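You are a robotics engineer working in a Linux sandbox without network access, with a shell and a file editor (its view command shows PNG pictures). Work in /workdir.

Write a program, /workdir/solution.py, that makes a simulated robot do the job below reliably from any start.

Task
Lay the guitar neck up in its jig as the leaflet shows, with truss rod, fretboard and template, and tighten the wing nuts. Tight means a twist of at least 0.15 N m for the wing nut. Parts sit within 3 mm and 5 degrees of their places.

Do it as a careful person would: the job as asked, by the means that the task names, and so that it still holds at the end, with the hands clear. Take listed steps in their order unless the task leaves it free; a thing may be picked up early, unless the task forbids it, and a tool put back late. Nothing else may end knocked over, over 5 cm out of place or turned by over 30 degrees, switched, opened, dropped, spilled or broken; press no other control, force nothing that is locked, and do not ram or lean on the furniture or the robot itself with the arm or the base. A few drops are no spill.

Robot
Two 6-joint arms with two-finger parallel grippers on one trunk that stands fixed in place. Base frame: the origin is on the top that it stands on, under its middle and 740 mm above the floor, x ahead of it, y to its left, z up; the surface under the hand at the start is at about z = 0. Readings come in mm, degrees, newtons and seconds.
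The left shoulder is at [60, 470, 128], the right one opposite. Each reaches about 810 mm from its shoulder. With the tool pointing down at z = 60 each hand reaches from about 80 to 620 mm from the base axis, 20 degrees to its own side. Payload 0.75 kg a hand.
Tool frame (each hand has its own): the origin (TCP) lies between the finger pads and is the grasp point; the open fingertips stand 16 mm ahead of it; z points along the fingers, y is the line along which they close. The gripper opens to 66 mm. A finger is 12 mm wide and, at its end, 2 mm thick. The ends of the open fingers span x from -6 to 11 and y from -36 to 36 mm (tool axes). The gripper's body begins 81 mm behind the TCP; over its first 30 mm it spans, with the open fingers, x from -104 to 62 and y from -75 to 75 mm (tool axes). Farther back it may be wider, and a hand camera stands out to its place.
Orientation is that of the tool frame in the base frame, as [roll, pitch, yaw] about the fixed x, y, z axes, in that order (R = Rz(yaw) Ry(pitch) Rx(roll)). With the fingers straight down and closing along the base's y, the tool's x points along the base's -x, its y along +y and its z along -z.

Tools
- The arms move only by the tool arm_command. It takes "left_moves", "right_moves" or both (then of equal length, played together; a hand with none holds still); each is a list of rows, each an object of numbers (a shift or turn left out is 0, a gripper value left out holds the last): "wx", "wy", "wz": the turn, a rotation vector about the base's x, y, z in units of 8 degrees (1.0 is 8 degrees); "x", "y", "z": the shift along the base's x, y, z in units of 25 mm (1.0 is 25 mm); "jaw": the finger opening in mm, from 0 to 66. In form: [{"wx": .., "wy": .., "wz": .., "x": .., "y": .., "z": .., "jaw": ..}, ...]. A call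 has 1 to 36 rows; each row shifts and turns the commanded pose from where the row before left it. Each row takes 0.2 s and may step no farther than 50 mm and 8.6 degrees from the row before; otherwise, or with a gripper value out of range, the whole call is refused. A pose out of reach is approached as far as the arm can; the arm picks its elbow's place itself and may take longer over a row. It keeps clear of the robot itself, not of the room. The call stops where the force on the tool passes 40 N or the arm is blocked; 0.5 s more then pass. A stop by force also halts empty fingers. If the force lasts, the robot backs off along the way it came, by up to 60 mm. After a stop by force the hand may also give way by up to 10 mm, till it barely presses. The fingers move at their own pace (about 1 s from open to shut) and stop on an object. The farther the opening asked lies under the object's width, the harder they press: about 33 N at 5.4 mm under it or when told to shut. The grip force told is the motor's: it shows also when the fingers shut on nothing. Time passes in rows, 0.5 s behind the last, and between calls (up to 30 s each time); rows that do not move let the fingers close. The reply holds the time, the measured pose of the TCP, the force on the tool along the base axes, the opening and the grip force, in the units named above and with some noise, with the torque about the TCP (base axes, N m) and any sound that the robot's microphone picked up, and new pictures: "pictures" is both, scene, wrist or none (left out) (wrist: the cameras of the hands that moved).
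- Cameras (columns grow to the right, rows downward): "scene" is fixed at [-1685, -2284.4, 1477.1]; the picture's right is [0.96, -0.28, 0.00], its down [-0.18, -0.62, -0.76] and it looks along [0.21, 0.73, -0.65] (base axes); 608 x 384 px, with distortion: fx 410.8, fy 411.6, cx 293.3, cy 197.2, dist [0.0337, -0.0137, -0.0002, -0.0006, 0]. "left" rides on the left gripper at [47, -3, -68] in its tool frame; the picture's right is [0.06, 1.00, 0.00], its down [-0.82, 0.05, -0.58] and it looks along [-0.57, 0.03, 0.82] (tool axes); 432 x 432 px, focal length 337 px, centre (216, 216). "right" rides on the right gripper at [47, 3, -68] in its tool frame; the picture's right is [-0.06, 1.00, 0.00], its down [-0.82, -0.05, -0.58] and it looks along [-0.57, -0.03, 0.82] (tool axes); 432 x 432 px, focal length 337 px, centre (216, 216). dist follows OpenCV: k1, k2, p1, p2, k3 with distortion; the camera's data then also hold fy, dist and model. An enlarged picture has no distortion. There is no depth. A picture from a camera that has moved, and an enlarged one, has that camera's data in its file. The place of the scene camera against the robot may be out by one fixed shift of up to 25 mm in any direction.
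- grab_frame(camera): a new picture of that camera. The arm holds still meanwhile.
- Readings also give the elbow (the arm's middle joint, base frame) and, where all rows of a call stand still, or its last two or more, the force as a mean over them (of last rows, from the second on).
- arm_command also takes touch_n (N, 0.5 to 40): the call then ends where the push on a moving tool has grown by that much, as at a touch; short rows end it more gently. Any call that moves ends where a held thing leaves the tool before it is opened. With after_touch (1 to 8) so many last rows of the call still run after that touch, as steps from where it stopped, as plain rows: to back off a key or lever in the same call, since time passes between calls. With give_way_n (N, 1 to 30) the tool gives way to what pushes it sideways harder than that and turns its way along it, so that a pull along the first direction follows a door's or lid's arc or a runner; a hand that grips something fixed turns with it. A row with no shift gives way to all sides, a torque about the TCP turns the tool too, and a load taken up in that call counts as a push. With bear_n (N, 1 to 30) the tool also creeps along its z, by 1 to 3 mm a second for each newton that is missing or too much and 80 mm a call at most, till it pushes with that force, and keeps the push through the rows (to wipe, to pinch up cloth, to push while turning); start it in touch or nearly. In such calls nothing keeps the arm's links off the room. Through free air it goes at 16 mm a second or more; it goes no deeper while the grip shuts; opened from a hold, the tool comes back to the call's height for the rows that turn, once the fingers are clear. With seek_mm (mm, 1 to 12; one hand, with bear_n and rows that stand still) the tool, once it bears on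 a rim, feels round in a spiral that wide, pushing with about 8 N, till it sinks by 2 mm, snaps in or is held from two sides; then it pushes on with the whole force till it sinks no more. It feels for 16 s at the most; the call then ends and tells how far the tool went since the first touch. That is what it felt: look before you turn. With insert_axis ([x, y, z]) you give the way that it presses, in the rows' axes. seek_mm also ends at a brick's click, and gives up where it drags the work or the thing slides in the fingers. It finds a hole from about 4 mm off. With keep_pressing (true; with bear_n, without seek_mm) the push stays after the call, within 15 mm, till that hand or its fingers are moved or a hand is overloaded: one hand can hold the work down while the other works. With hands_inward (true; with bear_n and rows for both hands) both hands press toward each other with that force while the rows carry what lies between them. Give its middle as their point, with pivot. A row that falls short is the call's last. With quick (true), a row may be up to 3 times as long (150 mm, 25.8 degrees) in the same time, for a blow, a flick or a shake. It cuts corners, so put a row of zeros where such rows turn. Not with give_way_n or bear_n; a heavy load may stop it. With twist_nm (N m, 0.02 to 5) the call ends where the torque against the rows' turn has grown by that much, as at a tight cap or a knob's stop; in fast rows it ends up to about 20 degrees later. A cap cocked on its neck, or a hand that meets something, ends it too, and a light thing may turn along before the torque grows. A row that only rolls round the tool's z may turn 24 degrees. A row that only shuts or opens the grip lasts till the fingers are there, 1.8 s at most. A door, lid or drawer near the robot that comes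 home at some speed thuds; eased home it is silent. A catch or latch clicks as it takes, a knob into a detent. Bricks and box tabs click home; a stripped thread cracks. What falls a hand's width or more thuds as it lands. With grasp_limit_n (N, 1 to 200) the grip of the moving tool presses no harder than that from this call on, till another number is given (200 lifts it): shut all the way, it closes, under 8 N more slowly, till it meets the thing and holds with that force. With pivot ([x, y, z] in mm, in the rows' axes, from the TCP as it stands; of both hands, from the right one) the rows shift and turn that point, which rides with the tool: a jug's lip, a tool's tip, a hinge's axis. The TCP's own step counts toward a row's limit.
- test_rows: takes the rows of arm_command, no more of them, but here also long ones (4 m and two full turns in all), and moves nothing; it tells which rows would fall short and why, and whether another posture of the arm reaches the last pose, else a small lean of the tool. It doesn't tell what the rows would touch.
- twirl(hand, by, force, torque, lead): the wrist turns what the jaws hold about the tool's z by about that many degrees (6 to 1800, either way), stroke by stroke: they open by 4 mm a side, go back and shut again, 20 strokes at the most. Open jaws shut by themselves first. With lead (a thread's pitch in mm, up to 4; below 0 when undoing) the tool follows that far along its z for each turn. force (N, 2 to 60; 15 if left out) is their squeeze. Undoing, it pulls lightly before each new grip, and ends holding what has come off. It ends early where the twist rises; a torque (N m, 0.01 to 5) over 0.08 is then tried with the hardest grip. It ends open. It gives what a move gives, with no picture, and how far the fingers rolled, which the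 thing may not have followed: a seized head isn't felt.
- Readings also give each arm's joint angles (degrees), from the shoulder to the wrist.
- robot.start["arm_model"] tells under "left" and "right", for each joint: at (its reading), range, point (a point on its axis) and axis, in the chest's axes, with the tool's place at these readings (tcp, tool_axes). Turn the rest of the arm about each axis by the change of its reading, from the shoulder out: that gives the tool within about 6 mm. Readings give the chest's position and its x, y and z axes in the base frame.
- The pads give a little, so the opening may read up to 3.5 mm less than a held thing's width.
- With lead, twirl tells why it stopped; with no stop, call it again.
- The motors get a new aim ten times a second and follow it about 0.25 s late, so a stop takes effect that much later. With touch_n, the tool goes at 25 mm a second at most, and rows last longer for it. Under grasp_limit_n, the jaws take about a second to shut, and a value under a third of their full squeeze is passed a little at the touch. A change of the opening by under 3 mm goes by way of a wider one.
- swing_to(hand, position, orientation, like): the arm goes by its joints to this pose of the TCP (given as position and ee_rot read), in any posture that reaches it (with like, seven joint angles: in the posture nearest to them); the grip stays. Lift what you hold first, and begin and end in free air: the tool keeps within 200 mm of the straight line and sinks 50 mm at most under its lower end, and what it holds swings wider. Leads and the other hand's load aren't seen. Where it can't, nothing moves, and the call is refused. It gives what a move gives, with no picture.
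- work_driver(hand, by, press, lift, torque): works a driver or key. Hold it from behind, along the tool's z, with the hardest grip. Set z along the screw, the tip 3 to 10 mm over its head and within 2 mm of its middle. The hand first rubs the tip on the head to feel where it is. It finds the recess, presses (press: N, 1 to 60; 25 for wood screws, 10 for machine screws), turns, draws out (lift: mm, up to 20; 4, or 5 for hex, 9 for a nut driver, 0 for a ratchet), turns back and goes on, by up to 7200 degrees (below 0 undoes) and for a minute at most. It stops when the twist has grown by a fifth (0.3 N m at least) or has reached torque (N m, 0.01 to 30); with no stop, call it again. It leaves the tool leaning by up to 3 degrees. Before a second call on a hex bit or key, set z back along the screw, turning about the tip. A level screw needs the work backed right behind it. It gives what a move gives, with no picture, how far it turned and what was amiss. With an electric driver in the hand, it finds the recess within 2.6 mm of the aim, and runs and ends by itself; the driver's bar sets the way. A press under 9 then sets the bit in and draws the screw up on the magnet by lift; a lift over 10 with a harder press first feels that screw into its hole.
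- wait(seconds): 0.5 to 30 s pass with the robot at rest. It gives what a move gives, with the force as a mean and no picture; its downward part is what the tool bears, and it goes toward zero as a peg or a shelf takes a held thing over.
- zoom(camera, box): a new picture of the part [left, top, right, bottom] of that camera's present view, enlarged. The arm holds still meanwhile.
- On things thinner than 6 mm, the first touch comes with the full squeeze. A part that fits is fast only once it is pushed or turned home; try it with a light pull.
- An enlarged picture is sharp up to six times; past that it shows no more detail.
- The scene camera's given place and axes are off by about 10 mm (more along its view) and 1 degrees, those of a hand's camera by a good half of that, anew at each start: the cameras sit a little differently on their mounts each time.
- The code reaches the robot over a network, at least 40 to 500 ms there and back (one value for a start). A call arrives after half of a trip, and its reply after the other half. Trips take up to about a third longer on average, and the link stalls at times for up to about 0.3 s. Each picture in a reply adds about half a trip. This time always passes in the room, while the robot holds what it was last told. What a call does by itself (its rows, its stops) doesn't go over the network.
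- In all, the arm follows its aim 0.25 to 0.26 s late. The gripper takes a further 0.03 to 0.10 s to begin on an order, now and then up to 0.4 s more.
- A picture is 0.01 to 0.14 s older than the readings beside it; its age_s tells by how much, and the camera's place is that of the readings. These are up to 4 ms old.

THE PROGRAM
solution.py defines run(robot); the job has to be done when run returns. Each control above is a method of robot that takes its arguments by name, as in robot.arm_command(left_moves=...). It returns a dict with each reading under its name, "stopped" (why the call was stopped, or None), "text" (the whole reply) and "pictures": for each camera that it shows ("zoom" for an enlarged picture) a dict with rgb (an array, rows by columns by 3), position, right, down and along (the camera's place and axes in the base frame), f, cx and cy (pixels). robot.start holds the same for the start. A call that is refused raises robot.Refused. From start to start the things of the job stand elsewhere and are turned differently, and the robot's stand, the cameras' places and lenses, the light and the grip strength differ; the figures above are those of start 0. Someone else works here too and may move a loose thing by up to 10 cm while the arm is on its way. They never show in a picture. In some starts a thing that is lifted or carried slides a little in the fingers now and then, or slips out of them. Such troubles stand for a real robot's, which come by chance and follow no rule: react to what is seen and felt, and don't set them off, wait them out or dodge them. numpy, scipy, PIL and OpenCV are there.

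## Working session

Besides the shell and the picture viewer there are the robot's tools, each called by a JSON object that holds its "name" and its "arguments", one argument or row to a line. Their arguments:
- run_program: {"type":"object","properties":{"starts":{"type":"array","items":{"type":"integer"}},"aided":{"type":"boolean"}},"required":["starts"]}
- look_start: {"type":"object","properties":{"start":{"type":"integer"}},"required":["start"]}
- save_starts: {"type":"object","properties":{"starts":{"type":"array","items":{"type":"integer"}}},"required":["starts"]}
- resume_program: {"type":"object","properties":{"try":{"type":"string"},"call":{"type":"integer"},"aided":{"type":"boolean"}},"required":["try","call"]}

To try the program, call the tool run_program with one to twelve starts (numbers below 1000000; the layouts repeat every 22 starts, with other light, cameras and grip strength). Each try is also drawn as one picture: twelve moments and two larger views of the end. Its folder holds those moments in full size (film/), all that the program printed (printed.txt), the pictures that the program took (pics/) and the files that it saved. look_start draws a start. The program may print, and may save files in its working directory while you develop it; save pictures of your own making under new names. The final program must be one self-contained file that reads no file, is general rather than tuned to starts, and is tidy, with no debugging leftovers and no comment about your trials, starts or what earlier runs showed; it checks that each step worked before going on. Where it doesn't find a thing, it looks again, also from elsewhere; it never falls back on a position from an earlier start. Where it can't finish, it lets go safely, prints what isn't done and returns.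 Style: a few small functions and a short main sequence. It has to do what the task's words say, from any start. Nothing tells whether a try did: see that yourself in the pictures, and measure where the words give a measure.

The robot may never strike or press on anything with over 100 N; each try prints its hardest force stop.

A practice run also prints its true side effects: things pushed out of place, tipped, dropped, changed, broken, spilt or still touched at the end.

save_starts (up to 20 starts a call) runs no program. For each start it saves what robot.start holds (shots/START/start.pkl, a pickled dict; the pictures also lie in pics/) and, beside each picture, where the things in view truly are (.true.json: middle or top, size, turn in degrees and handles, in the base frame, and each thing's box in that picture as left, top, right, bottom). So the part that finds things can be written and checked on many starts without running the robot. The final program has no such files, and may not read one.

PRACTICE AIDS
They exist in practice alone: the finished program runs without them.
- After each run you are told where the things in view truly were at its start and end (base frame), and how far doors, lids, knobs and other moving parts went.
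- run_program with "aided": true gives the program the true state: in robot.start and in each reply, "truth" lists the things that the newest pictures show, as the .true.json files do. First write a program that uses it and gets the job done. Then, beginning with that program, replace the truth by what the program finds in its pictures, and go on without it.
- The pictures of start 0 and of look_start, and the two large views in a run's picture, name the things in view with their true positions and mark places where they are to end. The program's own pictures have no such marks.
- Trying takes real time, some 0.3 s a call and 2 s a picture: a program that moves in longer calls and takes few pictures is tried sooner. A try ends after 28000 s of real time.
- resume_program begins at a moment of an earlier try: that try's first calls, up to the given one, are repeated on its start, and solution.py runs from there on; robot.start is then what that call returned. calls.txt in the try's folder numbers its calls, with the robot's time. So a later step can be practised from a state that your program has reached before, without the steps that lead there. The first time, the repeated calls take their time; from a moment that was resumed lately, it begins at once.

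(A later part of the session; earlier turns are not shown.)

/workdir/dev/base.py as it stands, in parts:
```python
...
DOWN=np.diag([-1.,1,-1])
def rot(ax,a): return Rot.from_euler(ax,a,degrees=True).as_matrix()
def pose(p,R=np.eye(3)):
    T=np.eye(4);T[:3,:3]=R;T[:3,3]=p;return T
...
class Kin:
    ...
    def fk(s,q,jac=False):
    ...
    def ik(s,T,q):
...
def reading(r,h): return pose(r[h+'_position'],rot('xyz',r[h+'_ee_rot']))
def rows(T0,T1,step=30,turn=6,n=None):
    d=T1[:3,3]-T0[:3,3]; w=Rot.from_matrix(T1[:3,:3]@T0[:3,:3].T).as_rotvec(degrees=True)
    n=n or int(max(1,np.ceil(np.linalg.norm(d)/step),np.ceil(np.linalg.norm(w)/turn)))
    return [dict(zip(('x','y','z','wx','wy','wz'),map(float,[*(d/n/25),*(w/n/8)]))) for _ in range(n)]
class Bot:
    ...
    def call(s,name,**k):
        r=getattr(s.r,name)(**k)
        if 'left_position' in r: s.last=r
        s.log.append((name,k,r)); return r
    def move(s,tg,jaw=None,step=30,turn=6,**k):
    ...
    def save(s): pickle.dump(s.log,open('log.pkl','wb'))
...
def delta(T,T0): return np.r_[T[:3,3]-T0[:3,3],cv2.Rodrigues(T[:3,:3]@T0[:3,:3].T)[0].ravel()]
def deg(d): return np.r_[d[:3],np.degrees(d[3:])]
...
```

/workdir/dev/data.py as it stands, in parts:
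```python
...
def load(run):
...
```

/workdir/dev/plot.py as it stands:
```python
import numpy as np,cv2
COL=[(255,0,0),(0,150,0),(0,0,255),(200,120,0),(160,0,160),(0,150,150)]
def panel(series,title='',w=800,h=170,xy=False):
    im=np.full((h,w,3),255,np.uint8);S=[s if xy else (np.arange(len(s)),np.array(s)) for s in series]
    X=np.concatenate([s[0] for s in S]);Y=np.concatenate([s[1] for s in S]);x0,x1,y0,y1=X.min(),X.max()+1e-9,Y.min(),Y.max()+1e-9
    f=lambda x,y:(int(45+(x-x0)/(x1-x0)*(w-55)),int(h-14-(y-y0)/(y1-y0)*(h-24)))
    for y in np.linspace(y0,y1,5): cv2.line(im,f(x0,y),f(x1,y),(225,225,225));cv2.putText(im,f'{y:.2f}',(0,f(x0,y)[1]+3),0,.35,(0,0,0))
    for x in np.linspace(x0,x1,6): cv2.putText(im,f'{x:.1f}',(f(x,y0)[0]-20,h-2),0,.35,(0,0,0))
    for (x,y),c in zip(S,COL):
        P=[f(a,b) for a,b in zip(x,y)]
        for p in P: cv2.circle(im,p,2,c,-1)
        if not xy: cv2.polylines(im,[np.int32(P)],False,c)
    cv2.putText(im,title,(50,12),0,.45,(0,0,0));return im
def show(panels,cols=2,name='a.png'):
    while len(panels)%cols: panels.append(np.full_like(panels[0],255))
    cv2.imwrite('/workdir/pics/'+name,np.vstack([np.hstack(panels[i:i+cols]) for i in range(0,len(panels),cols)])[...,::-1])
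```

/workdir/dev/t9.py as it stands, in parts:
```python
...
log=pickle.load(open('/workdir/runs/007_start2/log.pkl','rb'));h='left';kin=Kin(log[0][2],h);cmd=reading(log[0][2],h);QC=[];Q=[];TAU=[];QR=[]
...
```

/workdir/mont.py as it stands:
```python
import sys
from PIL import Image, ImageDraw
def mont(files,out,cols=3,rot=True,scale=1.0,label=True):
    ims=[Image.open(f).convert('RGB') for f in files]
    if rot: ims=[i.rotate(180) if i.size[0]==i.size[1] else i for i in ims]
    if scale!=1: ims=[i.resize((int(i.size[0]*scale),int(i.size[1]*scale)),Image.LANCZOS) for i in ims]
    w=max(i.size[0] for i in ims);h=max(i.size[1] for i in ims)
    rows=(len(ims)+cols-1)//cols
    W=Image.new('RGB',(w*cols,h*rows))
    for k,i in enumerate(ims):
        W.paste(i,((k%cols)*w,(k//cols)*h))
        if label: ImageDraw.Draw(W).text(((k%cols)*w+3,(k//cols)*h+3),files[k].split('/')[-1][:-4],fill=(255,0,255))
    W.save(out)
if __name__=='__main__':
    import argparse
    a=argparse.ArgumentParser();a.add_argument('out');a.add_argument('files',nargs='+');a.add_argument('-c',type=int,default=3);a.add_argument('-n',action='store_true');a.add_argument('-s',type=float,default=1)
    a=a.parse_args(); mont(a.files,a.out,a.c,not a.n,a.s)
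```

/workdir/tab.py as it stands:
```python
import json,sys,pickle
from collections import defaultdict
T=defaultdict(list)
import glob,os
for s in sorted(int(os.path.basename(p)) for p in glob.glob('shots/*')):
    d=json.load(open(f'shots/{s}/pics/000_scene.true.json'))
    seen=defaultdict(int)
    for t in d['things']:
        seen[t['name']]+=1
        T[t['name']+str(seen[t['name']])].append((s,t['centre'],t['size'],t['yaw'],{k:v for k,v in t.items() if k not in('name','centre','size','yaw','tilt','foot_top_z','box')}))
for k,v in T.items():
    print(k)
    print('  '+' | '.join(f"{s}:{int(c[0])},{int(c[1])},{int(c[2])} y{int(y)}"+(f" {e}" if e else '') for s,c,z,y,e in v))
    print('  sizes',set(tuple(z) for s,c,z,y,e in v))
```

View /workdir/start0/pics/000_scene.png

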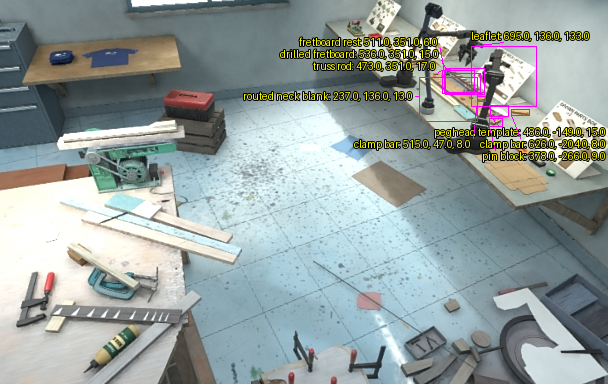

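```bash
cd /workdir && python3 tab.py | head -80; cat dev/e1.py dev/e2.py dev/e4.py; ls runs/005_start0/pics | head -50
```

```text
routed neck blank1
  0:237,136,13 y-89 | 1:225,78,13 y-92 | 2:227,-75,13 y-87 | 3:174,-31,13 y-95 | 4:189,-27,13 y-90 | 5:192,-41,13 y-77 | 6:182,-6,13 y-97 | 7:215,145,13 y-93 | 8:171,-18,13 y94 | 9:151,-5,13 y96 | 10:236,-42,13 y-91 | 11:231,-6,13 y-90 | 12:155,74,13 y81 | 13:178,5,13 y-79 | 14:182,24,13 y102 | 15:219,-86,13 y-94 | 16:240,54,13 y-90 | 17:145,-12,13 y89 | 18:136,34,13 y86 | 19:155,-63,13 y-88 | 20:182,-113,13 y-92 | 21:239,-70,13 y-90 | 22:237,136,13 y-89 | 23:225,78,13 y-92 | 44:237,136,13 y-89
  sizes {(655.0, 84.0, 26.0)}
truss rod1
  0:473,351,17 y-90 | 1:475,302,17 y-92 | 2:459,142,17 y-90 | 3:474,230,17 y-93 | 4:418,136,17 y-89 | 5:467,241,17 y-88 | 6:455,321,17 y-89 | 7:468,236,17 y-88 | 8:461,125,17 y-88 | 9:474,150,17 y-93 | 10:465,126,17 y-85 | 11:481,157,17 y-90 | 12:467,125,17 y-85 | 13:474,344,17 y-91 | 14:458,227,17 y-88 | 15:467,189,17 y-89 | 16:462,248,17 y-87 | 17:465,130,17 y-90 | 18:475,140,17 y-91 | 19:425,133,17 y-92 | 20:418,87,17 y-90 | 21:460,59,17 y-92 | 22:473,351,17 y-90 | 23:475,302,17 y-92 | 44:473,351,17 y-90
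  sizes {(428.0, 9.0, 9.0)}
locating pin1
  0:358,-274,22 y111 | 1:373,-303,22 y83 | 2:388,-433,22 y91 | 6:373,-242,22 y115 | 11:405,-450,22 y106 | 12:378,-461,22 y84 | 20:348,-469,22 y95 | 22:358,-274,22 y111 | 23:373,-303,22 y83 | 44:358,-274,22 y111
  sizes {(6.0, 6.0, 26.0)}
locating pin2
  0:399,-258,22 y111 | 1:417,-308,22 y83 | 22:399,-258,22 y111 | 23:417,-308,22 y83 | 44:399,-258,22 y111
  sizes {(6.0, 6.0, 26.0)}
drilled fretboard1
  0:536,351,15 y-90 | 1:538,299,15 y-92 | 2:522,142,15 y-90 | 3:537,226,15 y-93 | 4:481,137,15 y-89 | 5:530,243,15 y-88 | 6:518,322,15 y-89 | 7:531,238,15 y-88 | 8:524,127,15 y-88 | 9:536,146,15 y-93 | 10:528,130,15 y-85 | 11:544,157,15 y-90 | 12:530,129,15 y-85 | 13:537,343,15 y-91 | 14:521,228,15 y-88 | 15:530,190,15 y-89 | 16:525,251,15 y-87 | 17:528,130,15 y-90 | 18:538,138,15 y-91 | 19:488,131,15 y-92 | 20:481,87,15 y-90 | 21:523,56,15 y-92 | 22:536,351,15 y-90 | 23:538,299,15 y-92 | 44:536,351,15 y-90
  sizes {(465.0, 54.0, 6.0)}
peghead template1
  0:486,-149,15 y-90 | 1:497,-189,15 y-89 | 2:495,-343,15 y-87 | 3:554,-281,15 y-76 | 4:459,-271,15 y-84 | 5:550,-289,15 y-105 | 6:498,-146,15 y-114 | 7:560,-280,15 y-69 | 8:568,-348,15 y-106 | 9:555,-386,15 y-115 | 10:493,-363,15 y-89 | 11:556,-362,15 y-112 | 12:502,-356,15 y-90 | 13:517,-189,15 y-101 | 14:494,-303,15 y-94 | 15:532,-321,15 y-83 | 16:507,-262,15 y-77 | 17:509,-342,15 y-111 | 18:546,-385,15 y-56 | 19:504,-382,15 y-83 | 20:481,-426,15 y-74 | 21:542,-386,15 y-98 | 22:486,-149,15 y-90 | 23:497,-189,15 y-89 | 44:486,-149,15 y-90
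  sizes {(172.0, 70.0, 6.0)}
clamp bar1
  0:626,-204,8 y58 | 1:506,-11,8 y-96 | 2:514,-152,8 y-87 | 3:510,-55,8 y-93 | 4:460,-140,8 y-92 | 5:504,-66,8 y-89 | 6:505,34,8 y-94 | 7:517,-70,8 y-87 | 8:508,-162,8 y-93 | 9:507,-117,8 y-92 | 10:495,-181,8 y-130 | 11:515,-162,8 y-82 | 12:489,-189,8 y18 | 13:509,73,8 y-84 | 14:514,-68,8 y-78 | 15:526,-98,8 y-104 | 16:523,-94,8 y154 | 17:508,-157,8 y-95 | 18:257,-12,8 y150 | 19:463,-148,8 y-81 | 20:476,-187,8 y-89 | 21:513,-205,8 y-90 | 22:626,-204,8 y58 | 23:506,-11,8 y-96 | 44:626,-204,8 y58
  sizes {(24.0, 116.0, 16.0)}
clamp bar2
  0:515,47,8 y-86 | 1:513,-65,8 y-90 | 2:553,-213,8 y102 | 3:514,-125,8 y78 | 4:574,-353,8 y-11 | 5:511,-127,8 y-99 | 6:520,-16,8 y-84 | 7:510,-116,8 y-89 | 8:513,-215,8 y-90 | 9:507,-194,8 y-84 | 10:611,-349,8 y174 | 11:506,-230,8 y-87 | 12:658,-300,8 y155 | 13:509,-49,8 y-94 | 14:589,-221,8 y168 | 15:519,-160,8 y-91 | 16:611,-248,8 y175 | 17:260,-146,8 y178 | 18:515,-246,8 y-95 | 19:466,-227,8 y-96 | 20:465,-262,8 y-82 | 21:513,-265,8 y-90 | 22:515,47,8 y-86 | 23:513,-65,8 y-90 | 44:515,47,8 y-86
  sizes {(24.0, 116.0, 16.0)}
pin block1
  0:378,-266,9 y-69 | 1:395,-306,9 y-97 | 2:366,-433,9 y-89 | 3:320,-359,9 y-87 | 4:275,-469,9 y-92 | 5:390,-351,9 y-84 | 6:353,-252,9 y-65 | 7:233,-302,9 y-115 | 8:334,-463,9 y-80 | 9:340,-484,9 y-63 | 10:298,-468,9 y-73 | 11:384,-456,9 y-74 | 12:400,-463,9 y-96 | 13:361,-221,9 y-90 | 14:323,-357,9 y-101 | 15:390,-431,9 y-79 | 16:372,-353,9 y-97 | 17:335,-457,9 y-113 | 18:383,-442,9 y-100 | 19:295,-461,9 y-100 | 20:326,-471,9 y-85 | 22:378,-266,9 y-69 | 23:395,-306,9 y-97 | 44:378,-266,9 y-69
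  sizes {(32.0, 90.0, 18.0)}
template rest1
  0:487,-148,6 y-90 | 1:498,-188,6 y-89 | 4:460,-270,6 y-84 | 5:551,-288,6 y-105 | 6:499,-145,6 y-114 | 10:494,-362,6 y-89 | 11:557,-361,6 y-112 | 12:503,-355,6 y-90 | 15:532,-320,6 y-83 | 16:508,-261,6 y-77 | 17:511,-341,6 y-111 | 20:481,-424,6 y-74 | 22:487,-148,6 y-90 | 23:498,-188,6 y-89 | 44:487,-148,6 y-90
  sizes {(92.0, 60.0, 12.0)}
fretboard rest1
  0:511,351,6 y-90 | 1:513,300,6 y-92 | 2:497,142,6 y-90 | 3:512,227,6 y-93 | 4:456,136,6 y-89 | 5:505,242,6 y-88 | 6:493,322,6 y-89 | 7:506,237,6 y-88 | 8:499,126,6 y-88 | 9:512,147,6 y-93 | 10:503,128,6 y-85 | 11:519,157,6 y-90 | 13:512,343,6 y-91 | 14:496,228,6 y-88 | 15:505,189,6 y-89 | 16:500,250,6 y-87 | 17:503,130,6 y-90 | 18:513,139,6 y-91 | 19:463,132,6 y-92 | 20:456,87,6 y-90 | 21:498,57,6 y-92 | 22:511,351,6 y-90 | 23:513,300,6 y-92 | 44:511,351,6 y-90
  sizes {(312.0, 120.0, 12.0)}
leaflet1
  0:695,136,133 y-91 | 1:696,141,133 y-91 | 2:698,73,133 y-89 | 3:692,72,133 y-90 | 4:646,7,133 y-90 | 5:696,55,133 y-88 | 6:699,166,133 y-90 | 7:691,51,133 y-91 | 8:697,-8,133 y-91 | 9:692,-30,133 y-90 | 10:692,-30,133 y-90 | 11:692,-30,133 y-90 | 12:691,770,133 y-90 | 13:507,-720,133 y-90 | 14:692,70,133 y-90 | 15:698,43,133 y-90 | 16:694,88,133 y-88 | 17:692,-30,133 y-90 | 18:692,-30,133 y-90 | 19:642,-23,133 y-90 | 20:646,-95,133 y-90 | 21:684,-66,133 y-90 | 22:695,136,133 y-91 | 23:696,141,133 y-91 | 44:695,136,133 y-91
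  sizes {(420.0, 193.0, 265.0)}
upper cross brace1
  2:368,505,8 y0 | 7:368,605,8 y0 | 12:368,505,8 y0 | 18:368,505,8 y0
  sizes {(194.0, 8.0, 16.0)}
lower cross brace1
  7:368,655,8 y0 | 12:368,555,8 y0
  sizes {(194.0, 8.0, 16.0)}
wing nut1
  9:357,337,9 y167 | 12:429,450,9 y-179 | 17:608,231,9 y64 | 23:326,581,9 y-123
  sizes {(34.0, 14.0, 18.0)}
wing nut2
  9:481,437,9 y-60 | 23:501,562,9 y-17
  sizes {(34.0, 14.0, 18.0)}
wing nut3
  9:301,410,9 y-162 | 23:436,588,9 y1
  sizes {(34.0, 14.0, 18.0)}
wing nut4
  9:341,455,9 y33
  sizes {(34.0, 14.0, 18.0)}
straight brace1
  12:518,520,8 y-90
  sizes {(140.0, 8.0, 15.0)}
ukulele end block1
  12:448,1010,29 y-90
  sizes {(52.0, 14.0, 58.0)}
string pack1
  13:318,-610,9 y-93
  sizes {(92.0, 54.0, 17.0)}
leaflet2
  13:694,188,133 y-92
  sizes {(420.0, 193.0, 265.0)}
def run(robot):
    b=Bot(robot); t0=time.time()
    def both(p,R,**k):
        M=np.diag([1,-1,1.]); return b.move({'left':pose(p,R),'right':pose(M@p,M@R@M)},**k)
    both([250,200,320],rot('y',12)@DOWN,pictures='wrist')
    both([130,170,290],rot('z',-50)@rot('y',15)@DOWN,pictures='wrist')
    both([170,260,290],rot('z',30)@rot('y',15)@DOWN)
    both([230,330,320],rot('z',90)@rot('y',25)@DOWN,pictures='wrist')
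    both([300,450,330],rot('z',20)@rot('y',15)@DOWN,pictures='wrist')
    print('wall',time.time()-t0)
    b.save()
def run(robot):
    b=Bot(robot)
    def go(h,X,yaw,pitch,dist,zooms=()):
        T=view_pose(X,yaw,pitch,dist)
        q,e=b.kin[h].ik(T,np.array(b.last[h+'_joint angles'])[J])
        if e>1: print('skip',h,X,yaw,pitch,dist,q,e); return
        r=b.move({h:T},pictures='wrist')
        for P,w in zooms:
            u,v=np.clip(project(r['pictures'][h],P)[0],w/2,432-w/2)
            b.call('zoom',camera=h,box=[u-w/2,v-w/2,u+w/2,v+w/2])
    r=b.move({'left':pose([400,60,300],rot('y',-25)@DOWN)},pictures='wrist')
    b.call('zoom',camera='left',box=[100,120,330,350])
    go('left',[400,250,20],0,0,280)
    go('left',[500,200,20],0,0,230,[([520,170,18],150)])
    go('left',[500,350,20],0,0,280)
    go('left',[500,520,20],0,0,230,[([475,550,18],110),([545,560,18],130)])
    go('left',[500,520,20],60,-15,230,[([475,550,18],110)])
    go('left',[400,600,10],30,-20,200,[([402,608,9],110)])
    go('left',[348,555,10],33,0,200,[([348,555,9],110)])
    go('left',[348,555,10],120,0,200,[([348,555,9],110)])
    go('left',[370,450,20],90,10,250)
    go('left',[370,450,20],0,0,250,[([370,470,20],200)])
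    go('left',[370,340,20],0,-10,250,[([325,340,40],130)])
    go('left',[370,340,20],-90,-10,280)
    go('left',[240,430,20],-90,0,230,[([237,430,26],150)])
    go('left',[240,430,20],0,10,230,[([237,430,26],150)])
    go('left',[300,400,20],0,10,340)
    go('left',[300,250,20],0,10,340)
    go('left',[300,250,20],-90,0,340)
    go('left',[300,120,20],-40,0,320)
    go('left',[340,120,20],0,0,300)
    b.move({'left':pose([250,400,250],DOWN)})
    go('right',[340,50,20],0,0,300)
    go('right',[300,100,20],80,0,300)
    go('right',[240,0,20],80,0,230,[([237,10,26],180)])
    go('right',[240,-80,20],0,0,260,[([237,-40,26],130)])
    go('right',[300,-120,20],0,10,340)
    go('right',[300,-120,20],90,10,340)
    go('right',[370,-160,20],0,0,250)
    go('right',[486,-149,20],0,0,250,[([486,-100,18],150)])
    go('right',[486,-149,20],80,0,250)
    go('right',[626,-204,10],0,-10,250,[([626,-204,16],200)])
    go('right',[380,-266,20],-70,0,220,[([378,-266,20],180)])
    go('right',[380,-266,20],20,-10,220,[([358,-274,25],110)])
    go('right',[330,-200,20],-60,0,330)
    b.move({'right':pose([300,-300,250],DOWN)})
    for j in (40,20,6,0):
        r=b.move({h:b.cmd[h] for h in b.cmd},jaw=j,pictures='wrist')
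    b.save()
def run(robot):
    b=Bot(robot);rng=np.random.default_rng(1)
    for h,sg in(('left',1),('right',-1)):
      kin=b.kin[h];b.cmd[h]=pose(b.cmd[h][:3,3],DOWN)
      half=np.array([.25,.5,.45,.15,.12,.22]);mid=np.zeros(6)
      def Q(): return kin.ik(reading(b.last,h),np.array(b.last[h+'_joint angles'])[J])[0]
      def send(qs):
        rr=[]
        for q in qs: T=kin.fk(q);rr+=rows(b.cmd[h],T,n=1);b.cmd[h]=T
        return b.call('arm_command',**{h+'_moves':rr})
      for P,yaw in(([370,200,100],90),([330,400,100],-90),([370,40,100],0)):
        T0=pose(np.array(P)*[1,sg,1],rot('z',yaw*sg)@DOWN);b.move({h:T0})
        print(h,P,'arrive',deg(delta(reading(b.last,h),T0)),'cmd-q',kin.ik(T0,Q())[0]-Q())
        for k in range(4):
            T=moved(T0,np.r_[rng.normal(0,2,3),np.radians(rng.normal(0,.4,3))]) if k else T0
            out=[]
            for it in range(5):
                q=Q();qd=kin.ik(T,q)[0];e=qd-q;s=np.sign(e)*(abs(e)>[.02,.02,.025,.05,.05,.06])
                qc=np.where(s!=0,qd+mid+half*s,q+mid)
                send([q+mid,qc]);qn=Q();mv=(qn-q)*s
                edge=qc-qn;did=(s!=0)&(mv>.04);stuck=(s!=0)&~did
                old=mid+half*s;new=np.where(did,edge,np.where(stuck,edge+s*.03,old))
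                mid=mid+(new-old)*.7*(s!=0);half=np.clip(half+(new-old)*s*.3,.05,1)
                mid=np.where((s==0)&(abs(qn-q)>.1),qc-qn-half*np.sign(qn-q),mid)
                d=deg(delta(reading(b.last,h),T));out.append(f'{np.linalg.norm(d[:3]):.2f}/{np.linalg.norm(d[3:]):.2f}')
            print('  ',*out,'mid',mid,'half',half)
    b.save()
000_left.json
000_left.png
000_right.json
000_right.png
000_scene.json
000_scene.png
001_left.json
001_left.png
001_right.json
001_right.png
002_left.json
002_left.png
002_right.json
002_right.png
005_left.json
005_left.png
005_right.json
005_right.png
006_left.json
006_left.png
006_right.json
006_right.png
```

```bash
cd /workdir && cat dev/t7.py dev/t8.py dev/t9.py dev/e3.py; cat runs/008_start2/calls.txt | head -30; python3 -c "
import pickle
l=pickle.load(open('runs/008_start2/log.pkl','rb'))
print(l[3][2]['text'])
print(l[3][2].keys())
print(l[0][2]['arm_model'])
"
```

```text
from align import *
from scipy.optimize import least_squares
data=pickle.load(open('cams.pkl','rb'))
def nominal(h):
    sg=1 if h=='left' else -1
    return pose([47,-3*sg,-68],rot('xyz',[-35.07,0,90-3.41*sg]))
def mv(T,x): return moved(T,np.r_[x[:3],np.radians(x[3:6])])
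sets=[]
for run in sorted({d['run'] for d in data}):
  log=pickle.load(open(f'/workdir/runs/{run}/log.pkl','rb'))
  for h in('left','right'):
    kin=Kin(log[0][2],h);ds=[d for d in data if d['run']==run and d['hand']==h and d['n']>250]
    Q={i:np.array(r[h+'_joint angles'])[J] for i,(n,k,r) in enumerate(log) if 'left_position' in r}
    for d in ds:
        d['q']=q=Q[d['i']];T,Jq,Pj=kin.fk(q,True);d['Tr']=Tr=reading(d['r'],h);d['fix']=inv(T)@Tr;ax=Jq[3:].T
        tau=lambda X,j:np.cross(X-Pj[j],[0,0,-1])@ax[j]/300
        com=Tr[:3,3]-Tr[:3,2]*110;el=Pj[2];wr=Pj[4]
        d['tau']=np.array([0,tau(com,1)+.5*tau(wr,1)+.9*tau(el,1),tau(com,2)+.5*tau(wr,2),tau(com,3),tau(com,4),0])
        prev=[Q[i] for i in Q if i<d['i']];d['sg']=np.tanh((q-prev[-1])/1.) if prev else np.zeros(6)
        d['W']=np.linalg.cholesky(inv(inv(d['H'])+np.diag([.2**2]*3+[.001**2]*3))).T
    sets.append((run,h,kin,ds))
for mode in('tool','cam'):
 for use in('','s','sb','sbg'):
  E=[]
  for run,h,kin,ds in sets:
    pri=np.r_[[3]*6,[5]*3,[.6]*3,[1 if 's' in use else .001]*6,[.3 if 'b' in use else .001]*6,[.5 if 'g' in use else .001]*6]
    def err(x):
        return np.array([delta(d['C'],kin.fk(d['q']+x[:6]+x[12:18]*d['tau']+x[18:24]*d['sg']+x[24:30]*(d['q']-kin.q0)/60)@d['fix']@mv(nominal(h) if mode=='tool' else inv(d['Tr'])@d['C0'],x[6:12])) for d in ds])
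    r=least_squares(lambda z:np.r_[np.concatenate([d['W']@e for d,e in zip(ds,err(z*pri))]),z],np.zeros(30),max_nfev=6);x=r.x*pri;e=err(x)
    if h=='left':E.append(e)
    if use=='sb' and mode=='tool': print(run,h,x[:24])
  e=np.vstack(E);print(mode,use,e[:,:3].std(0),np.degrees(e[:,3:].std(0)))
from align import *
from scipy.optimize import least_squares
def nominal(h):
    sg=1 if h=='left' else -1
    return pose([47,-3*sg,-68],rot('xyz',[-35.07,0,90-3.41*sg]))
def mv(T,x): return moved(T,np.r_[x[:3],np.radians(x[3:6])])
def lines(g,w):
    A2,N,A,B,B2,Fr=np.array([g[0],g[1],16]),np.array([g[2],g[3],-20]),np.array([g[4],g[5],16]),np.array([g[6],g[7],g[8]]),np.array([g[6],g[7],g[8]]),np.array([g[11],g[12],-30])
    out=[]
    for s in(1,-1):
        f=lambda X:(X+[0,w/2,0])*[1,s,1]
        out+=[(f(A2),f(N),s,(.06,.9)),(f(B),f(A),s,(.15,.85)),(f(Fr),f(B2),s,(.02,.98))]
    return out
def pts(g,w,n=(24,8,30)):
    return [(a+(b-a)*np.linspace(*r,n[k%3])[:,None],b-a,s) for k,(a,b,s,r) in enumerate(lines(g,w))]
groups=[]
for run in['006_start0','006_start22','006_start44','006_start66']+[f'005_start{i}' for i in range(1,11)]:
    log,P=load_prep(run)
    for h in('left','right'):
        ps=[p for p in P if p['hand']==h and not p['zoom']];ps=ps[:4]+[p for p in ps if p["i"]==52]
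        groups.append((run,h,ps))
g=np.array([8.2,3.1,15.5,18.5,8.2,.4,-2.5,.2,16,-7,.6,-18.8,4.6]);X=np.zeros((len(groups),6))
for it,R in enumerate((44,40,30,20,12,8,6,4,3,3,3)):
    obs=[]
    for gi,(run,h,ps) in enumerate(groups):
        C=mv(nominal(h),X[gi])
        for p in ps:
            w=p['r'][h+'_width']
            for k,(Pn,t,s) in enumerate(pts(g,w)):
                uv=project(p,Pn,C);tt=project(p,Pn+t*.001,C)-uv;tt/=np.linalg.norm(tt,axis=1)[:,None];n=tt[:,::-1]*[1,-1]*(-s)
                if k%3==0: n*=-np.sign(n[:,1:]) 
                else: n*=-s*np.sign(n[:,:1])
                ok=(uv>4).all(1)&(uv<428).all(1)
                if not ok.any(): continue
                S=dict(uv=uv,n=n,mat=np.full(len(uv),MN.index('black')),dark=np.zeros(len(uv),bool))
                sc,d=profiles(p,S,R);m,wt=pick(sc,d,np.zeros(len(uv)),R/2);wt=wt*ok
                obs.append((gi,p,w,k,uv+n*m[:,None],n,wt/(1+(m/(R/2.5))**2)))
    def res(gg,Xs,sel=None):
        out=[];cache={}
        for gi,p,w,k,uv,n,wt in obs:
            if (gi,w) not in cache: cache[gi,w]=(pts(gg,w),mv(nominal(groups[gi][1]),Xs[gi]))
            L,C=cache[gi,w];Y=(L[k][0]-C[:3,3])@C[:3,:3]
            out.append(((Y[:,:2]/Y[:,2:]*p['f']+216-uv)*n).sum(1)*np.sqrt(wt))
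        return np.concatenate(out)
    gid=np.concatenate([[o[0]]*len(o[6]) for o in obs]);r0=res(g,X)
    Jg=np.array([(res(g+np.eye(13)[j]*1e-3,X)-r0)*1e3 for j in range(13)]).T
    Jx=np.array([(res(g,X+np.eye(6)[j]*1e-3)-r0)*1e3 for j in range(6)]).T
    Jf=np.zeros((len(r0),13+6*len(groups)));Jf[:,:13]=Jg
    for j in range(6): Jf[np.arange(len(r0)),13+6*gid+j]=Jx[:,j]
    pri=np.r_[[5]*13,np.tile([5,5,5,.5,.5,.5],len(groups))];x0=np.r_[np.zeros(13),X.ravel()]
    pri[8]=.1;x0[8]=g[8]-16
    if it<6: pri[:13]*=.002
    dx=np.linalg.solve(Jf.T@Jf*.5+np.diag(pri**-2.),-Jf.T@r0*.5-x0/pri**2);g+=dx[:13];X+=dx[13:].reshape(-1,6)
    print(R,np.sqrt((r0**2).sum()/sum(o[6].sum() for o in obs)).round(2),g)
print('mean',X.mean(0),'sd',X.std(0))
for (run,h,ps),x in list(zip(groups,X))[:8]: print(run,h,x)
from data import *
from plot import *
log=pickle.load(open('/workdir/runs/007_start2/log.pkl','rb'));h='left';kin=Kin(log[0][2],h);cmd=reading(log[0][2],h);QC=[];Q=[];TAU=[];QR=[]
for n,k,r in log[1:]:
    for w in k.get('left_moves',[]): cmd=moved(cmd,np.r_[np.array([w['x'],w['y'],w['z']])*25,np.radians(np.array([w['wx'],w['wy'],w['wz']])*8)])
    q=np.array(r[h+'_joint angles'])[J];QR.append(q);QC.append(kin.ik(cmd,q)[0]);Q.append(kin.ik(reading(r,h),q)[0])
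    Jq=kin.fk(q,True)[1];TAU.append(Jq.T@np.r_[np.array(r[h+'_wrist_force'])/1000,r[h+'_moment']])
QC,Q,TAU,QR=map(np.array,(QC,Q,TAU,QR));ps=[]
for j in range(6):
    ps+=[panel([QC[:,j],Q[:,j],QR[:,j]],f'q{j} cmd red, ik green, read blue',1100),panel([(QC[:,j]-Q[:,j],TAU[:,j])],'tau vs err',400,xy=True)]
    print(j,np.polyfit(QC[:,j]-Q[:,j],TAU[:,j],1))
show(ps)
def run(robot):
    b=Bot(robot);h='left'
    T0=pose([370,200,120],rot('z',90)@DOWN)
    b.move({h:T0})
    def show(tag,r): print(tag,'t',r['time'],deg(delta(reading(r,h),T0)),'F',r[h+'_wrist_force'],r[h+'_moment'],r['stopped'] or '')
    show('arrive',b.last)
    for i in range(2): show('zero',b.call('arm_command',left_moves=[row([0]*6)]))
    show('wait',b.call('wait',seconds=3))
    for ax,st in((0,1),(1,1),(2,1),(5,.25),(3,.25)):
        c=0
        for sg in [1]*5+[-1]*10+[1]*5:
            d=np.zeros(6);d[ax]=sg*st;c+=sg*st
            r=b.call('arm_command',left_moves=[row(d)]); show(f'ax{ax} cmd {c:5.2f}',r)
    b.save()
1 3.6 s arm_command
2 4.8 s arm_command
3 6.0 s arm_command
4 7.1 s arm_command
5 8.2 s arm_command
6 9.3 s arm_command
7 10.4 s arm_command
8 11.5 s arm_command
9 12.6 s arm_command
10 13.7 s arm_command
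11 14.8 s arm_command
12 15.9 s arm_command
13 17.0 s arm_command
14 18.1 s arm_command
15 19.2 s arm_command
16 20.3 s arm_command
17 21.6 s arm_command
18 22.8 s arm_command
19 23.9 s arm_command
20 25.0 s arm_command
21 26.1 s arm_command
22 32.8 s arm_command
23 33.9 s arm_command
24 35.2 s arm_command
25 36.4 s arm_command
26 37.5 s arm_command
27 38.7 s arm_command
28 39.9 s arm_command
29 41.0 s arm_command
30 42.1 s arm_commandTraceback (most recent call last):
  File "<string>", line 3, in <module>
    l=pickle.load(open('runs/008_start2/log.pkl','rb'))
                  ~~~~^^^^^^^^^^^^^^^^^^^^^^^^^^^^^^^^
FileNotFoundError: [Errno 2] No such file or directory: 'runs/008_start2/log.pkl'
```

```bash
cd /workdir && ls runs/008_start2 runs/008_start5 runs/007_start2; cat runs/008_start2/printed.txt | head -40; python3 -c "
import pickle
l=pickle.load(open('runs/007_start2/log.pkl','rb'))
print(l[3][2]['text'])
print(l[3][2].keys())
print(l[0][2]['arm_model']['left'])
"; python3 mont.py pics/a.png runs/006_start0/pics/0{02,04,09,11,13,15,19,21,23}_*.png -c 3 || ls runs/006_start0/pics/*.png
```

```text
runs/007_start2:
calls.txt
film
film.png
log.pkl
pics
printed.txt
solution.py

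runs/008_start2:
calls.txt
film
film.png
pics
printed.txt
solution.py

runs/008_start5:
calls.txt
film
film.png
pics
printed.txt
solution.py
left [370, 200, 100] arrive [-1.3  -0.6   4.9   0.51  0.8  -0.8 ] cmd-q [-0.12 -0.16  1.22 -0.14 -2.    0.73]
   3.84/1.30 2.78/0.28 2.77/0.86 1.42/0.30 4.51/0.42 mid [ 0.15 -0.28  0.64 -0.08 -1.43  0.28] half [0.31 0.62 0.39 0.06 0.27 0.19]
   2.84/0.68 0.44/0.12 0.75/0.22 2.47/0.68 0.17/0.36 mid [ 0.01 -0.55  0.58  0.11 -1.84  0.34] half [0.33 0.67 0.3  0.11 0.18 0.25]
   4.44/0.96 0.37/0.12 1.69/0.42 1.06/0.35 1.15/0.35 mid [ 0.   -0.26  0.67  0.05 -1.81  0.05] half [0.35 0.61 0.42 0.13 0.05 0.29]
   2.27/0.45 3.45/0.44 4.70/0.92 1.21/0.20 3.94/0.74 mid [ 0.05 -0.53  0.6   0.09 -1.84  0.27] half [0.29 0.58 0.32 0.09 0.08 0.14]
left [330, 400, 100] arrive [-1.7 -2.   4.3  0.4  1.1 -0.2] cmd-q [-0.56 -0.16  1.07  0.11 -2.08 -0.41]
   6.41/0.88 1.42/0.61 2.85/0.73 1.59/0.42 1.19/0.42 mid [-0.13  0.36  0.43  0.07 -1.89 -0.02] half [0.23 0.34 0.38 0.05 0.06 0.14]
   1.28/0.47 0.18/0.32 1.75/0.36 1.18/0.13 0.82/0.08 mid [-0.18  0.27  0.64  0.05 -2.16  0.35] half [0.26 0.42 0.45 0.05 0.07 0.2 ]
   2.22/0.24 0.88/0.25 1.06/0.38 1.01/0.41 0.78/0.44 mid [ 0.12  0.25  0.69 -0.02 -2.28  0.78] half [0.24 0.39 0.55 0.08 0.17 0.23]
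   0.80/0.27 0.81/0.28 0.30/0.28 0.35/0.25 2.12/0.55 mid [-0.11  0.48  1.29 -0.09 -1.87  0.61] half [0.28 0.49 0.63 0.17 0.16 0.42]
left [370, 40, 100] arrive [-1.4   4.9  -1.2   1.11  0.89 -0.81] cmd-q [ 0.21 -0.07 -0.12 -0.06 -1.23  1.02]
   5.26/0.96 11.52/0.88 5.17/0.79 0.91/0.22 2.09/0.22 mid [-0.06 -1.37  1.71  0.27 -2.08  0.21] half [0.31 1.   0.38 0.12 0.29 0.14]
   0.44/0.53 0.43/0.05 1.48/0.37 2.88/0.50 1.70/0.46 mid [-0.04 -1.42  1.53 -0.09 -1.87  0.39] half [0.38 0.81 0.34 0.21 0.1  0.21]
   1.45/0.25 2.53/0.47 1.79/0.14 2.53/0.48 1.49/0.51 mid [ 0.16 -1.28  1.55 -0.18 -1.92  0.39] half [0.3  0.88 0.22 0.05 0.16 0.21]
   1.53/0.38 1.26/0.33 1.34/0.17 1.60/0.33 1.22/0.17 mid [ 0.02 -2.47  1.59 -0.15 -2.08  0.29] half [0.39 0.9  0.33 0.07 0.22 0.13]
right [370, 200, 100] arrive [-2.8  0.4  3.7 -0.5  0.3  0.9] cmd-q [-0.39  0.22  0.42  0.19 -1.19  0.44]
   4.44/1.54 2.67/0.55 2.19/0.30 2.12/0.64 1.42/0.37 mid [ 0.12 -0.69  0.23  0.04 -1.12  0.3 ] half [0.31 0.57 0.49 0.05 0.18 0.18]
   1.37/0.38 0.95/0.14 5.10/0.87 1.23/0.23 0.52/0.15 mid [-0.06 -0.39 -0.2   0.22 -1.15  0.21] half [0.32 0.64 0.36 0.1  0.1  0.16]
   0.94/0.20 0.85/0.17 1.17/0.34 0.76/0.09 1.41/0.19 mid [ 0.2  -0.36  0.05 -0.09 -1.18  0.4 ] half [0.33 0.7  0.4  0.08 0.08 0.05]
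   1.20/0.50 1.76/0.15 1.40/0.02 0.91/0.15 1.50/0.22 mid [ 0.06 -0.41 -0.1   0.15 -0.91  0.02] half [0.29 0.68 0.33 0.18 0.05 0.19]
!! None ['right hand out of reach, approached as far as the arm can: row 9 (row 9: joint 6 at its end (1 is at the shoulder); short by 2.0 mm and 3.0 degrees)']
right [330, 400, 100] arrive [ 28.   145.3   -8.2    1.72   0.72 130.08] cmd-q [-21.09 -17.14  18.86  -0.86  -3.08   0.19]
Traceback (most recent call last):
  File "solution.py", line 91, in run
    send([q+mid,qc]);qn=Q();mv=(qn-q)*s
    ~~~~^^^^^^^^^^^^
  File "solution.py", line 81, in send
    return b.call('arm_command',**{h+'_moves':rr})
           ~~~~~~^^^^^^^^^^^^^^^^^^^^^^^^^^^^^^^^^
  File "solution.py", line 46, in call
    r=getattr(s.r,name)(**k)
time: 5.6
left_position: [368.1, 198.5, 121.5]
left_ee_rot: [-180.0, 1.6, -90.6]
left_wrist_force: [3.1, -4.2, 1.1]
left_mean force: [3.74, -3.52, 1.34]
left_moment: [0.03, 0.06, 0.0]
left_width: 65.9
left_finger_force: 0.0
left_joint angles: [42.0, 13.2, 0.0, 93.3, -1.2, 74.5, 131.7]
left_elbow: [152.4, 383.6, 404.1]
right_position: [297.9, -190.3, 270.7]
right_ee_rot: [-179.1, -0.6, -179.8]
right_wrist_force: [-0.7, -1.8, -1.5]
right_mean force: [-0.83, -1.3, -0.93]
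right_moment: [0.05, -0.03, 0.02]
right_width: 66.1
right_finger_force: 0.1
right_joint angles: [49.7, 2.9, 0.0, 78.4, -0.1, 99.9, 49.4]
right_elbow: [108.4, -412.0, 424.0]
left joints allow a turn about the tool's z of: [300.0, -40.0]
chest position: [0.1, -0.0, 127.9]
chest axes: [[1.0, 0.0, 0.0], [0.0, 1.0, 0.0], [0.0, 0.0, 1.0]]
dict_keys(['stopped', 'text', 'time', 'left_position', 'left_ee_rot', 'left_wrist_force', 'left_mean force', 'left_moment', 'left_width', 'left_finger_force', 'left_joint angles', 'left_elbow', 'right_position', 'right_ee_rot', 'right_wrist_force', 'right_mean force', 'right_moment', 'right_width', 'right_finger_force', 'right_joint angles', 'right_elbow', "left joints allow a turn about the tool's z of", 'chest position', 'chest axes', 'pictures'])
{'at': [51.94, 17.3, 0.0, 64.77, 0.06, 99.29, 51.64], 'range': [[-175.0, 175.0], [-104.0, 70.0], [0.0, 0.0], [2.0, 178.0], [-175.0, 175.0], [-105.0, 126.0], [-175.0, 175.0]], 'point': [[60.0, 470.0, -48.0], [60.0, 470.0, 0.0], [60.0, 470.0, 0.0], [150.1, 355.0, 268.8], [272.2, 199.0, 296.4], [333.2, 121.1, 310.2], [331.6, 122.9, 205.5]], 'axis': [[0.0, 0.0, -1.0], [0.7873, 0.6165, 0.0], [0.0, 0.0, 0.0], [0.7873, 0.6165, 0.0], [-0.6106, 0.7798, -0.138], [0.7874, 0.6164, -0.001], [0.0154, -0.0181, 0.9997]], 'slides': [False, False, False, False, False, False, False], 'tcp': [330.2, 124.7, 110.5], 'tool_axes': [[-0.9999, 0.0044, 0.0147], [0.0046, 0.9998, 0.018], [-0.0146, 0.0181, -0.9997]]}
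runs/006_start0/pics/000_left.png
runs/006_start0/pics/000_right.png
runs/006_start0/pics/000_scene.png
runs/006_start0/pics/001_left.png
runs/006_start0/pics/002_zoom.png
runs/006_start0/pics/003_left.png
runs/006_start0/pics/004_left.png
runs/006_start0/pics/006_zoom.png
runs/006_start0/pics/007_left.png
runs/006_start0/pics/008_left.png
runs/006_start0/pics/009_zoom.png
runs/006_start0/pics/010_zoom.png
runs/006_start0/pics/011_left.png
runs/006_start0/pics/013_zoom.png
runs/006_start0/pics/014_left.png
runs/006_start0/pics/015_zoom.png
runs/006_start0/pics/016_left.png
runs/006_start0/pics/017_zoom.png
runs/006_start0/pics/018_left.png
runs/006_start0/pics/020_zoom.png
runs/006_start0/pics/021_left.png
runs/006_start0/pics/022_left.png
runs/006_start0/pics/024_zoom.png
runs/006_start0/pics/025_left.png
runs/006_start0/pics/026_zoom.png
runs/006_start0/pics/027_left.png
runs/006_start0/pics/029_left.png
runs/006_start0/pics/030_zoom.png
runs/006_start0/pics/031_left.png
runs/006_start0/pics/033_zoom.png
runs/006_start0/pics/034_left.png
runs/006_start0/pics/035_left.png
runs/006_start0/pics/036_left.png
runs/006_start0/pics/038_left.png
runs/006_start0/pics/039_left.png
runs/006_start0/pics/042_right.png
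runs/006_start0/pics/043_zoom.png
runs/006_start0/pics/044_right.png
runs/006_start0/pics/046_zoom.png
runs/006_start0/pics/047_right.png
runs/006_start0/pics/048_right.png
runs/006_start0/pics/050_right.png
runs/006_start0/pics/051_right.png
runs/006_start0/pics/053_zoom.png
runs/006_start0/pics/054_right.png
runs/006_start0/pics/055_right.png
runs/006_start0/pics/057_zoom.png
runs/006_start0/pics/058_right.png
runs/006_start0/pics/059_zoom.png
runs/006_start0/pics/060_right.png
runs/006_start0/pics/062_zoom.png
runs/006_start0/pics/063_right.png
runs/006_start0/pics/066_left.png
runs/006_start0/pics/066_right.png
runs/006_start0/pics/067_left.png
runs/006_start0/pics/067_right.png
runs/006_start0/pics/068_left.png
runs/006_start0/pics/068_right.png
runs/006_start0/pics/069_left.png
runs/006_start0/pics/069_right.pngTraceback (most recent call last):
  File "/workdir/mont.py", line 17, in <module>
    a=a.parse_args(); mont(a.files,a.out,a.c,not a.n,a.s)
                      ~~~~^^^^^^^^^^^^^^^^^^^^^^^^^^^^^^^
  File "/workdir/mont.py", line 4, in mont
    ims=[Image.open(f).convert('RGB') for f in files]
         ~~~~~~~~~~^^^
    fp = builtins.open(filename, "rb")
FileNotFoundError: [Errno 2] No such file or directory: 'runs/006_start0/pics/019_*.png'
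```

```bash
cd /workdir && python3 mont.py pics/a.png runs/006_start0/pics/0{07,11,13,15,20,21,24,25,26,35,46,47}_*.png -c 4 -s 0.9
```

```text
(no output)
```

View /workdir/pics/a.png

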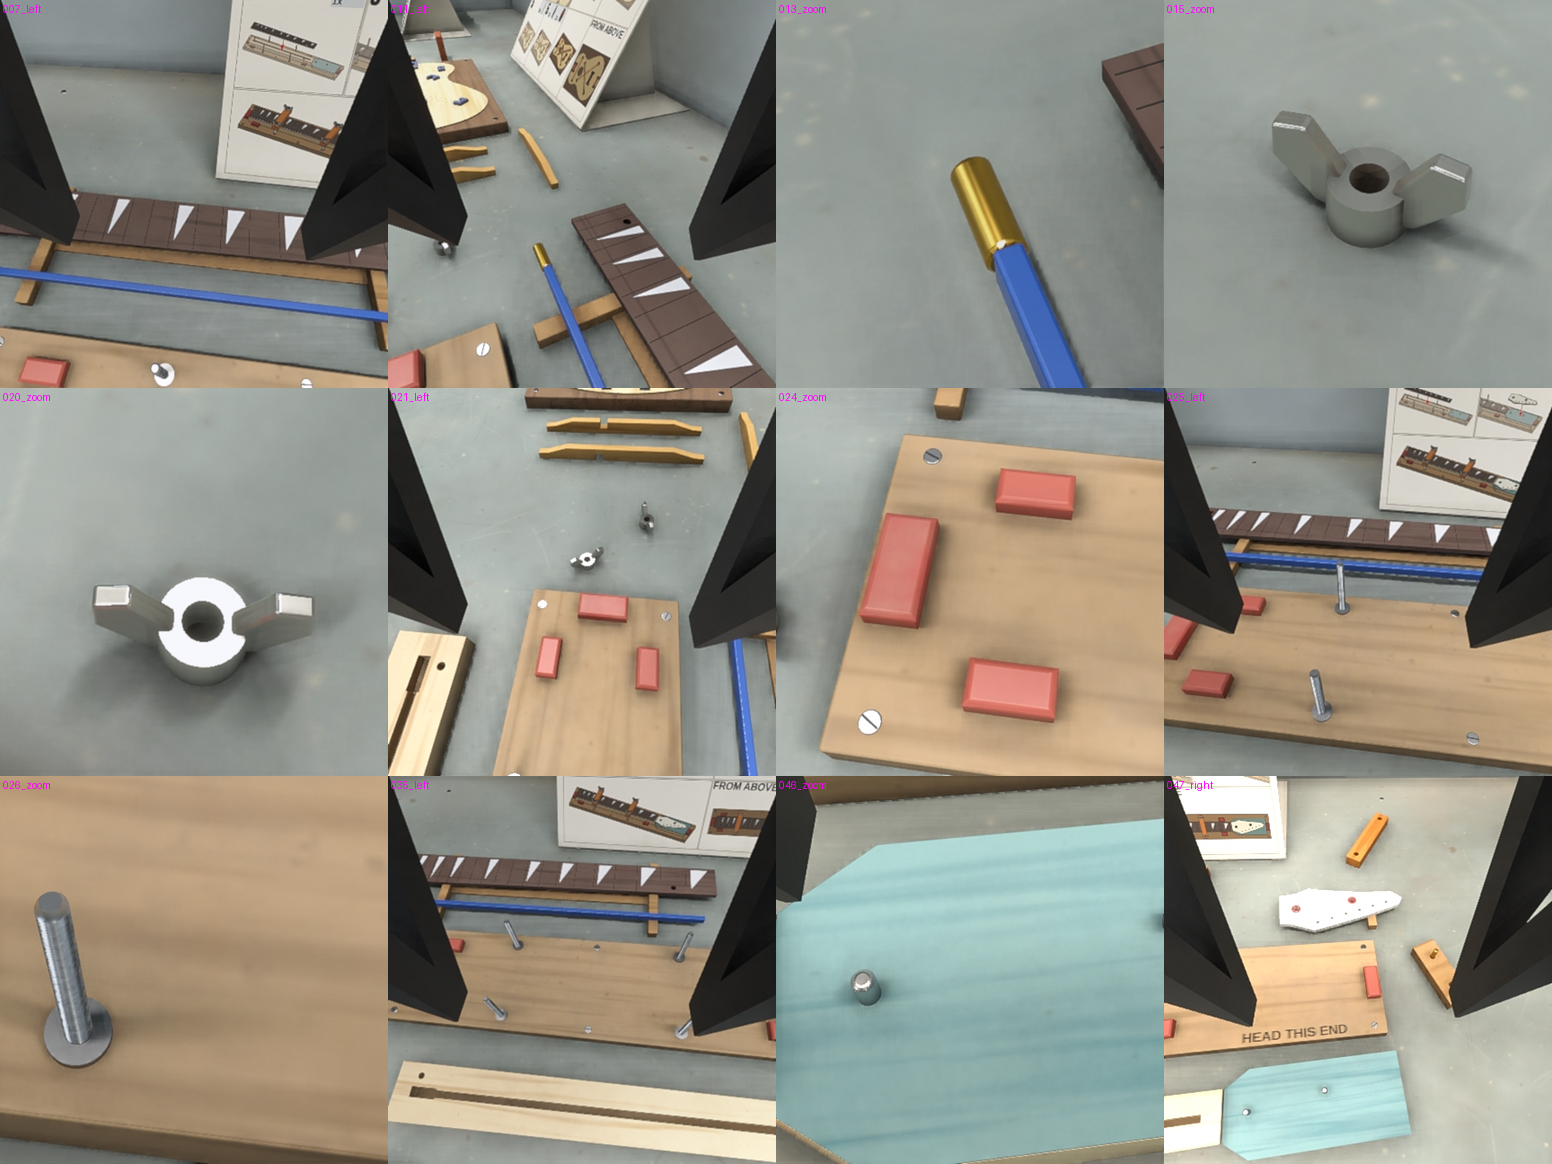

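```bash
cd /workdir && cat > dev/e5.py <<'EOF'
def run(robot):
    b=Bot(robot);rng=np.random.default_rng(1);rec=[]
    for h,sg in(('left',1),):
      kin=b.kin[h];b.cmd[h]=pose(b.cmd[h][:3,3],DOWN)
      half=np.array([.28,.62,-.45,.13,.12,.22])
      def Q(): return kin.ik(reading(b.last,h),np.array(b.last[h+'_joint angles'])[J])[0]
      def send(qs):
        rr=[]
        for q in qs: T=kin.fk(q);rr+=rows(b.cmd[h],T,n=1);b.cmd[h]=T
        r=b.call('arm_command',**{h+'_moves':rr});rec.append((np.array(qs),Q(),r));return r
      for P,yaw in(([370,200,100],90),([370,40,100],0)):
        T0=pose(np.array(P)*[1,sg,1],rot('z',yaw*sg)@DOWN);b.move({h:T0});q0=kin.ik(T0,Q())[0]
        for name,amp in (('1row',np.linspace(2.5,.5,12)*(-1)**np.arange(12)),('1row20',np.linspace(3,.8,22)*(-1)**np.arange(22)),('2row',np.repeat(np.linspace(1.8,.6,10)*(-1)**np.arange(10),2))):
            E=[];D=[]
            for k in range(7):
                qd=q0+rng.normal(0,.4,6)
                send([qd+half*a for a in amp]+[qd]);E.append(Q()-qd);D.append(deg(delta(reading(b.last,h),kin.fk(qd))))
            print(P,name,'mean',np.mean(E,0),'sd',np.std(E,0),'cart',np.std(D,0))
        if P[1]==200:
          for j in range(6):
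            out=[]
            for c in [0,-2,2,2.1,2.2,2.3,2.4,2.6,2.8,3,2,1.5,1.4,1.3,1.2,1]:
                qd=q0.copy();qd[j]+=c;send([qd]);out.append(Q()[j]-q0[j]-c)
            print('joint',j,np.array(out))
    pickle.dump(rec,open('rec.pkl','wb'));b.save()
EOF
cat dev/base.py dev/e5.py > solution.py
```

```text
(no output)
```

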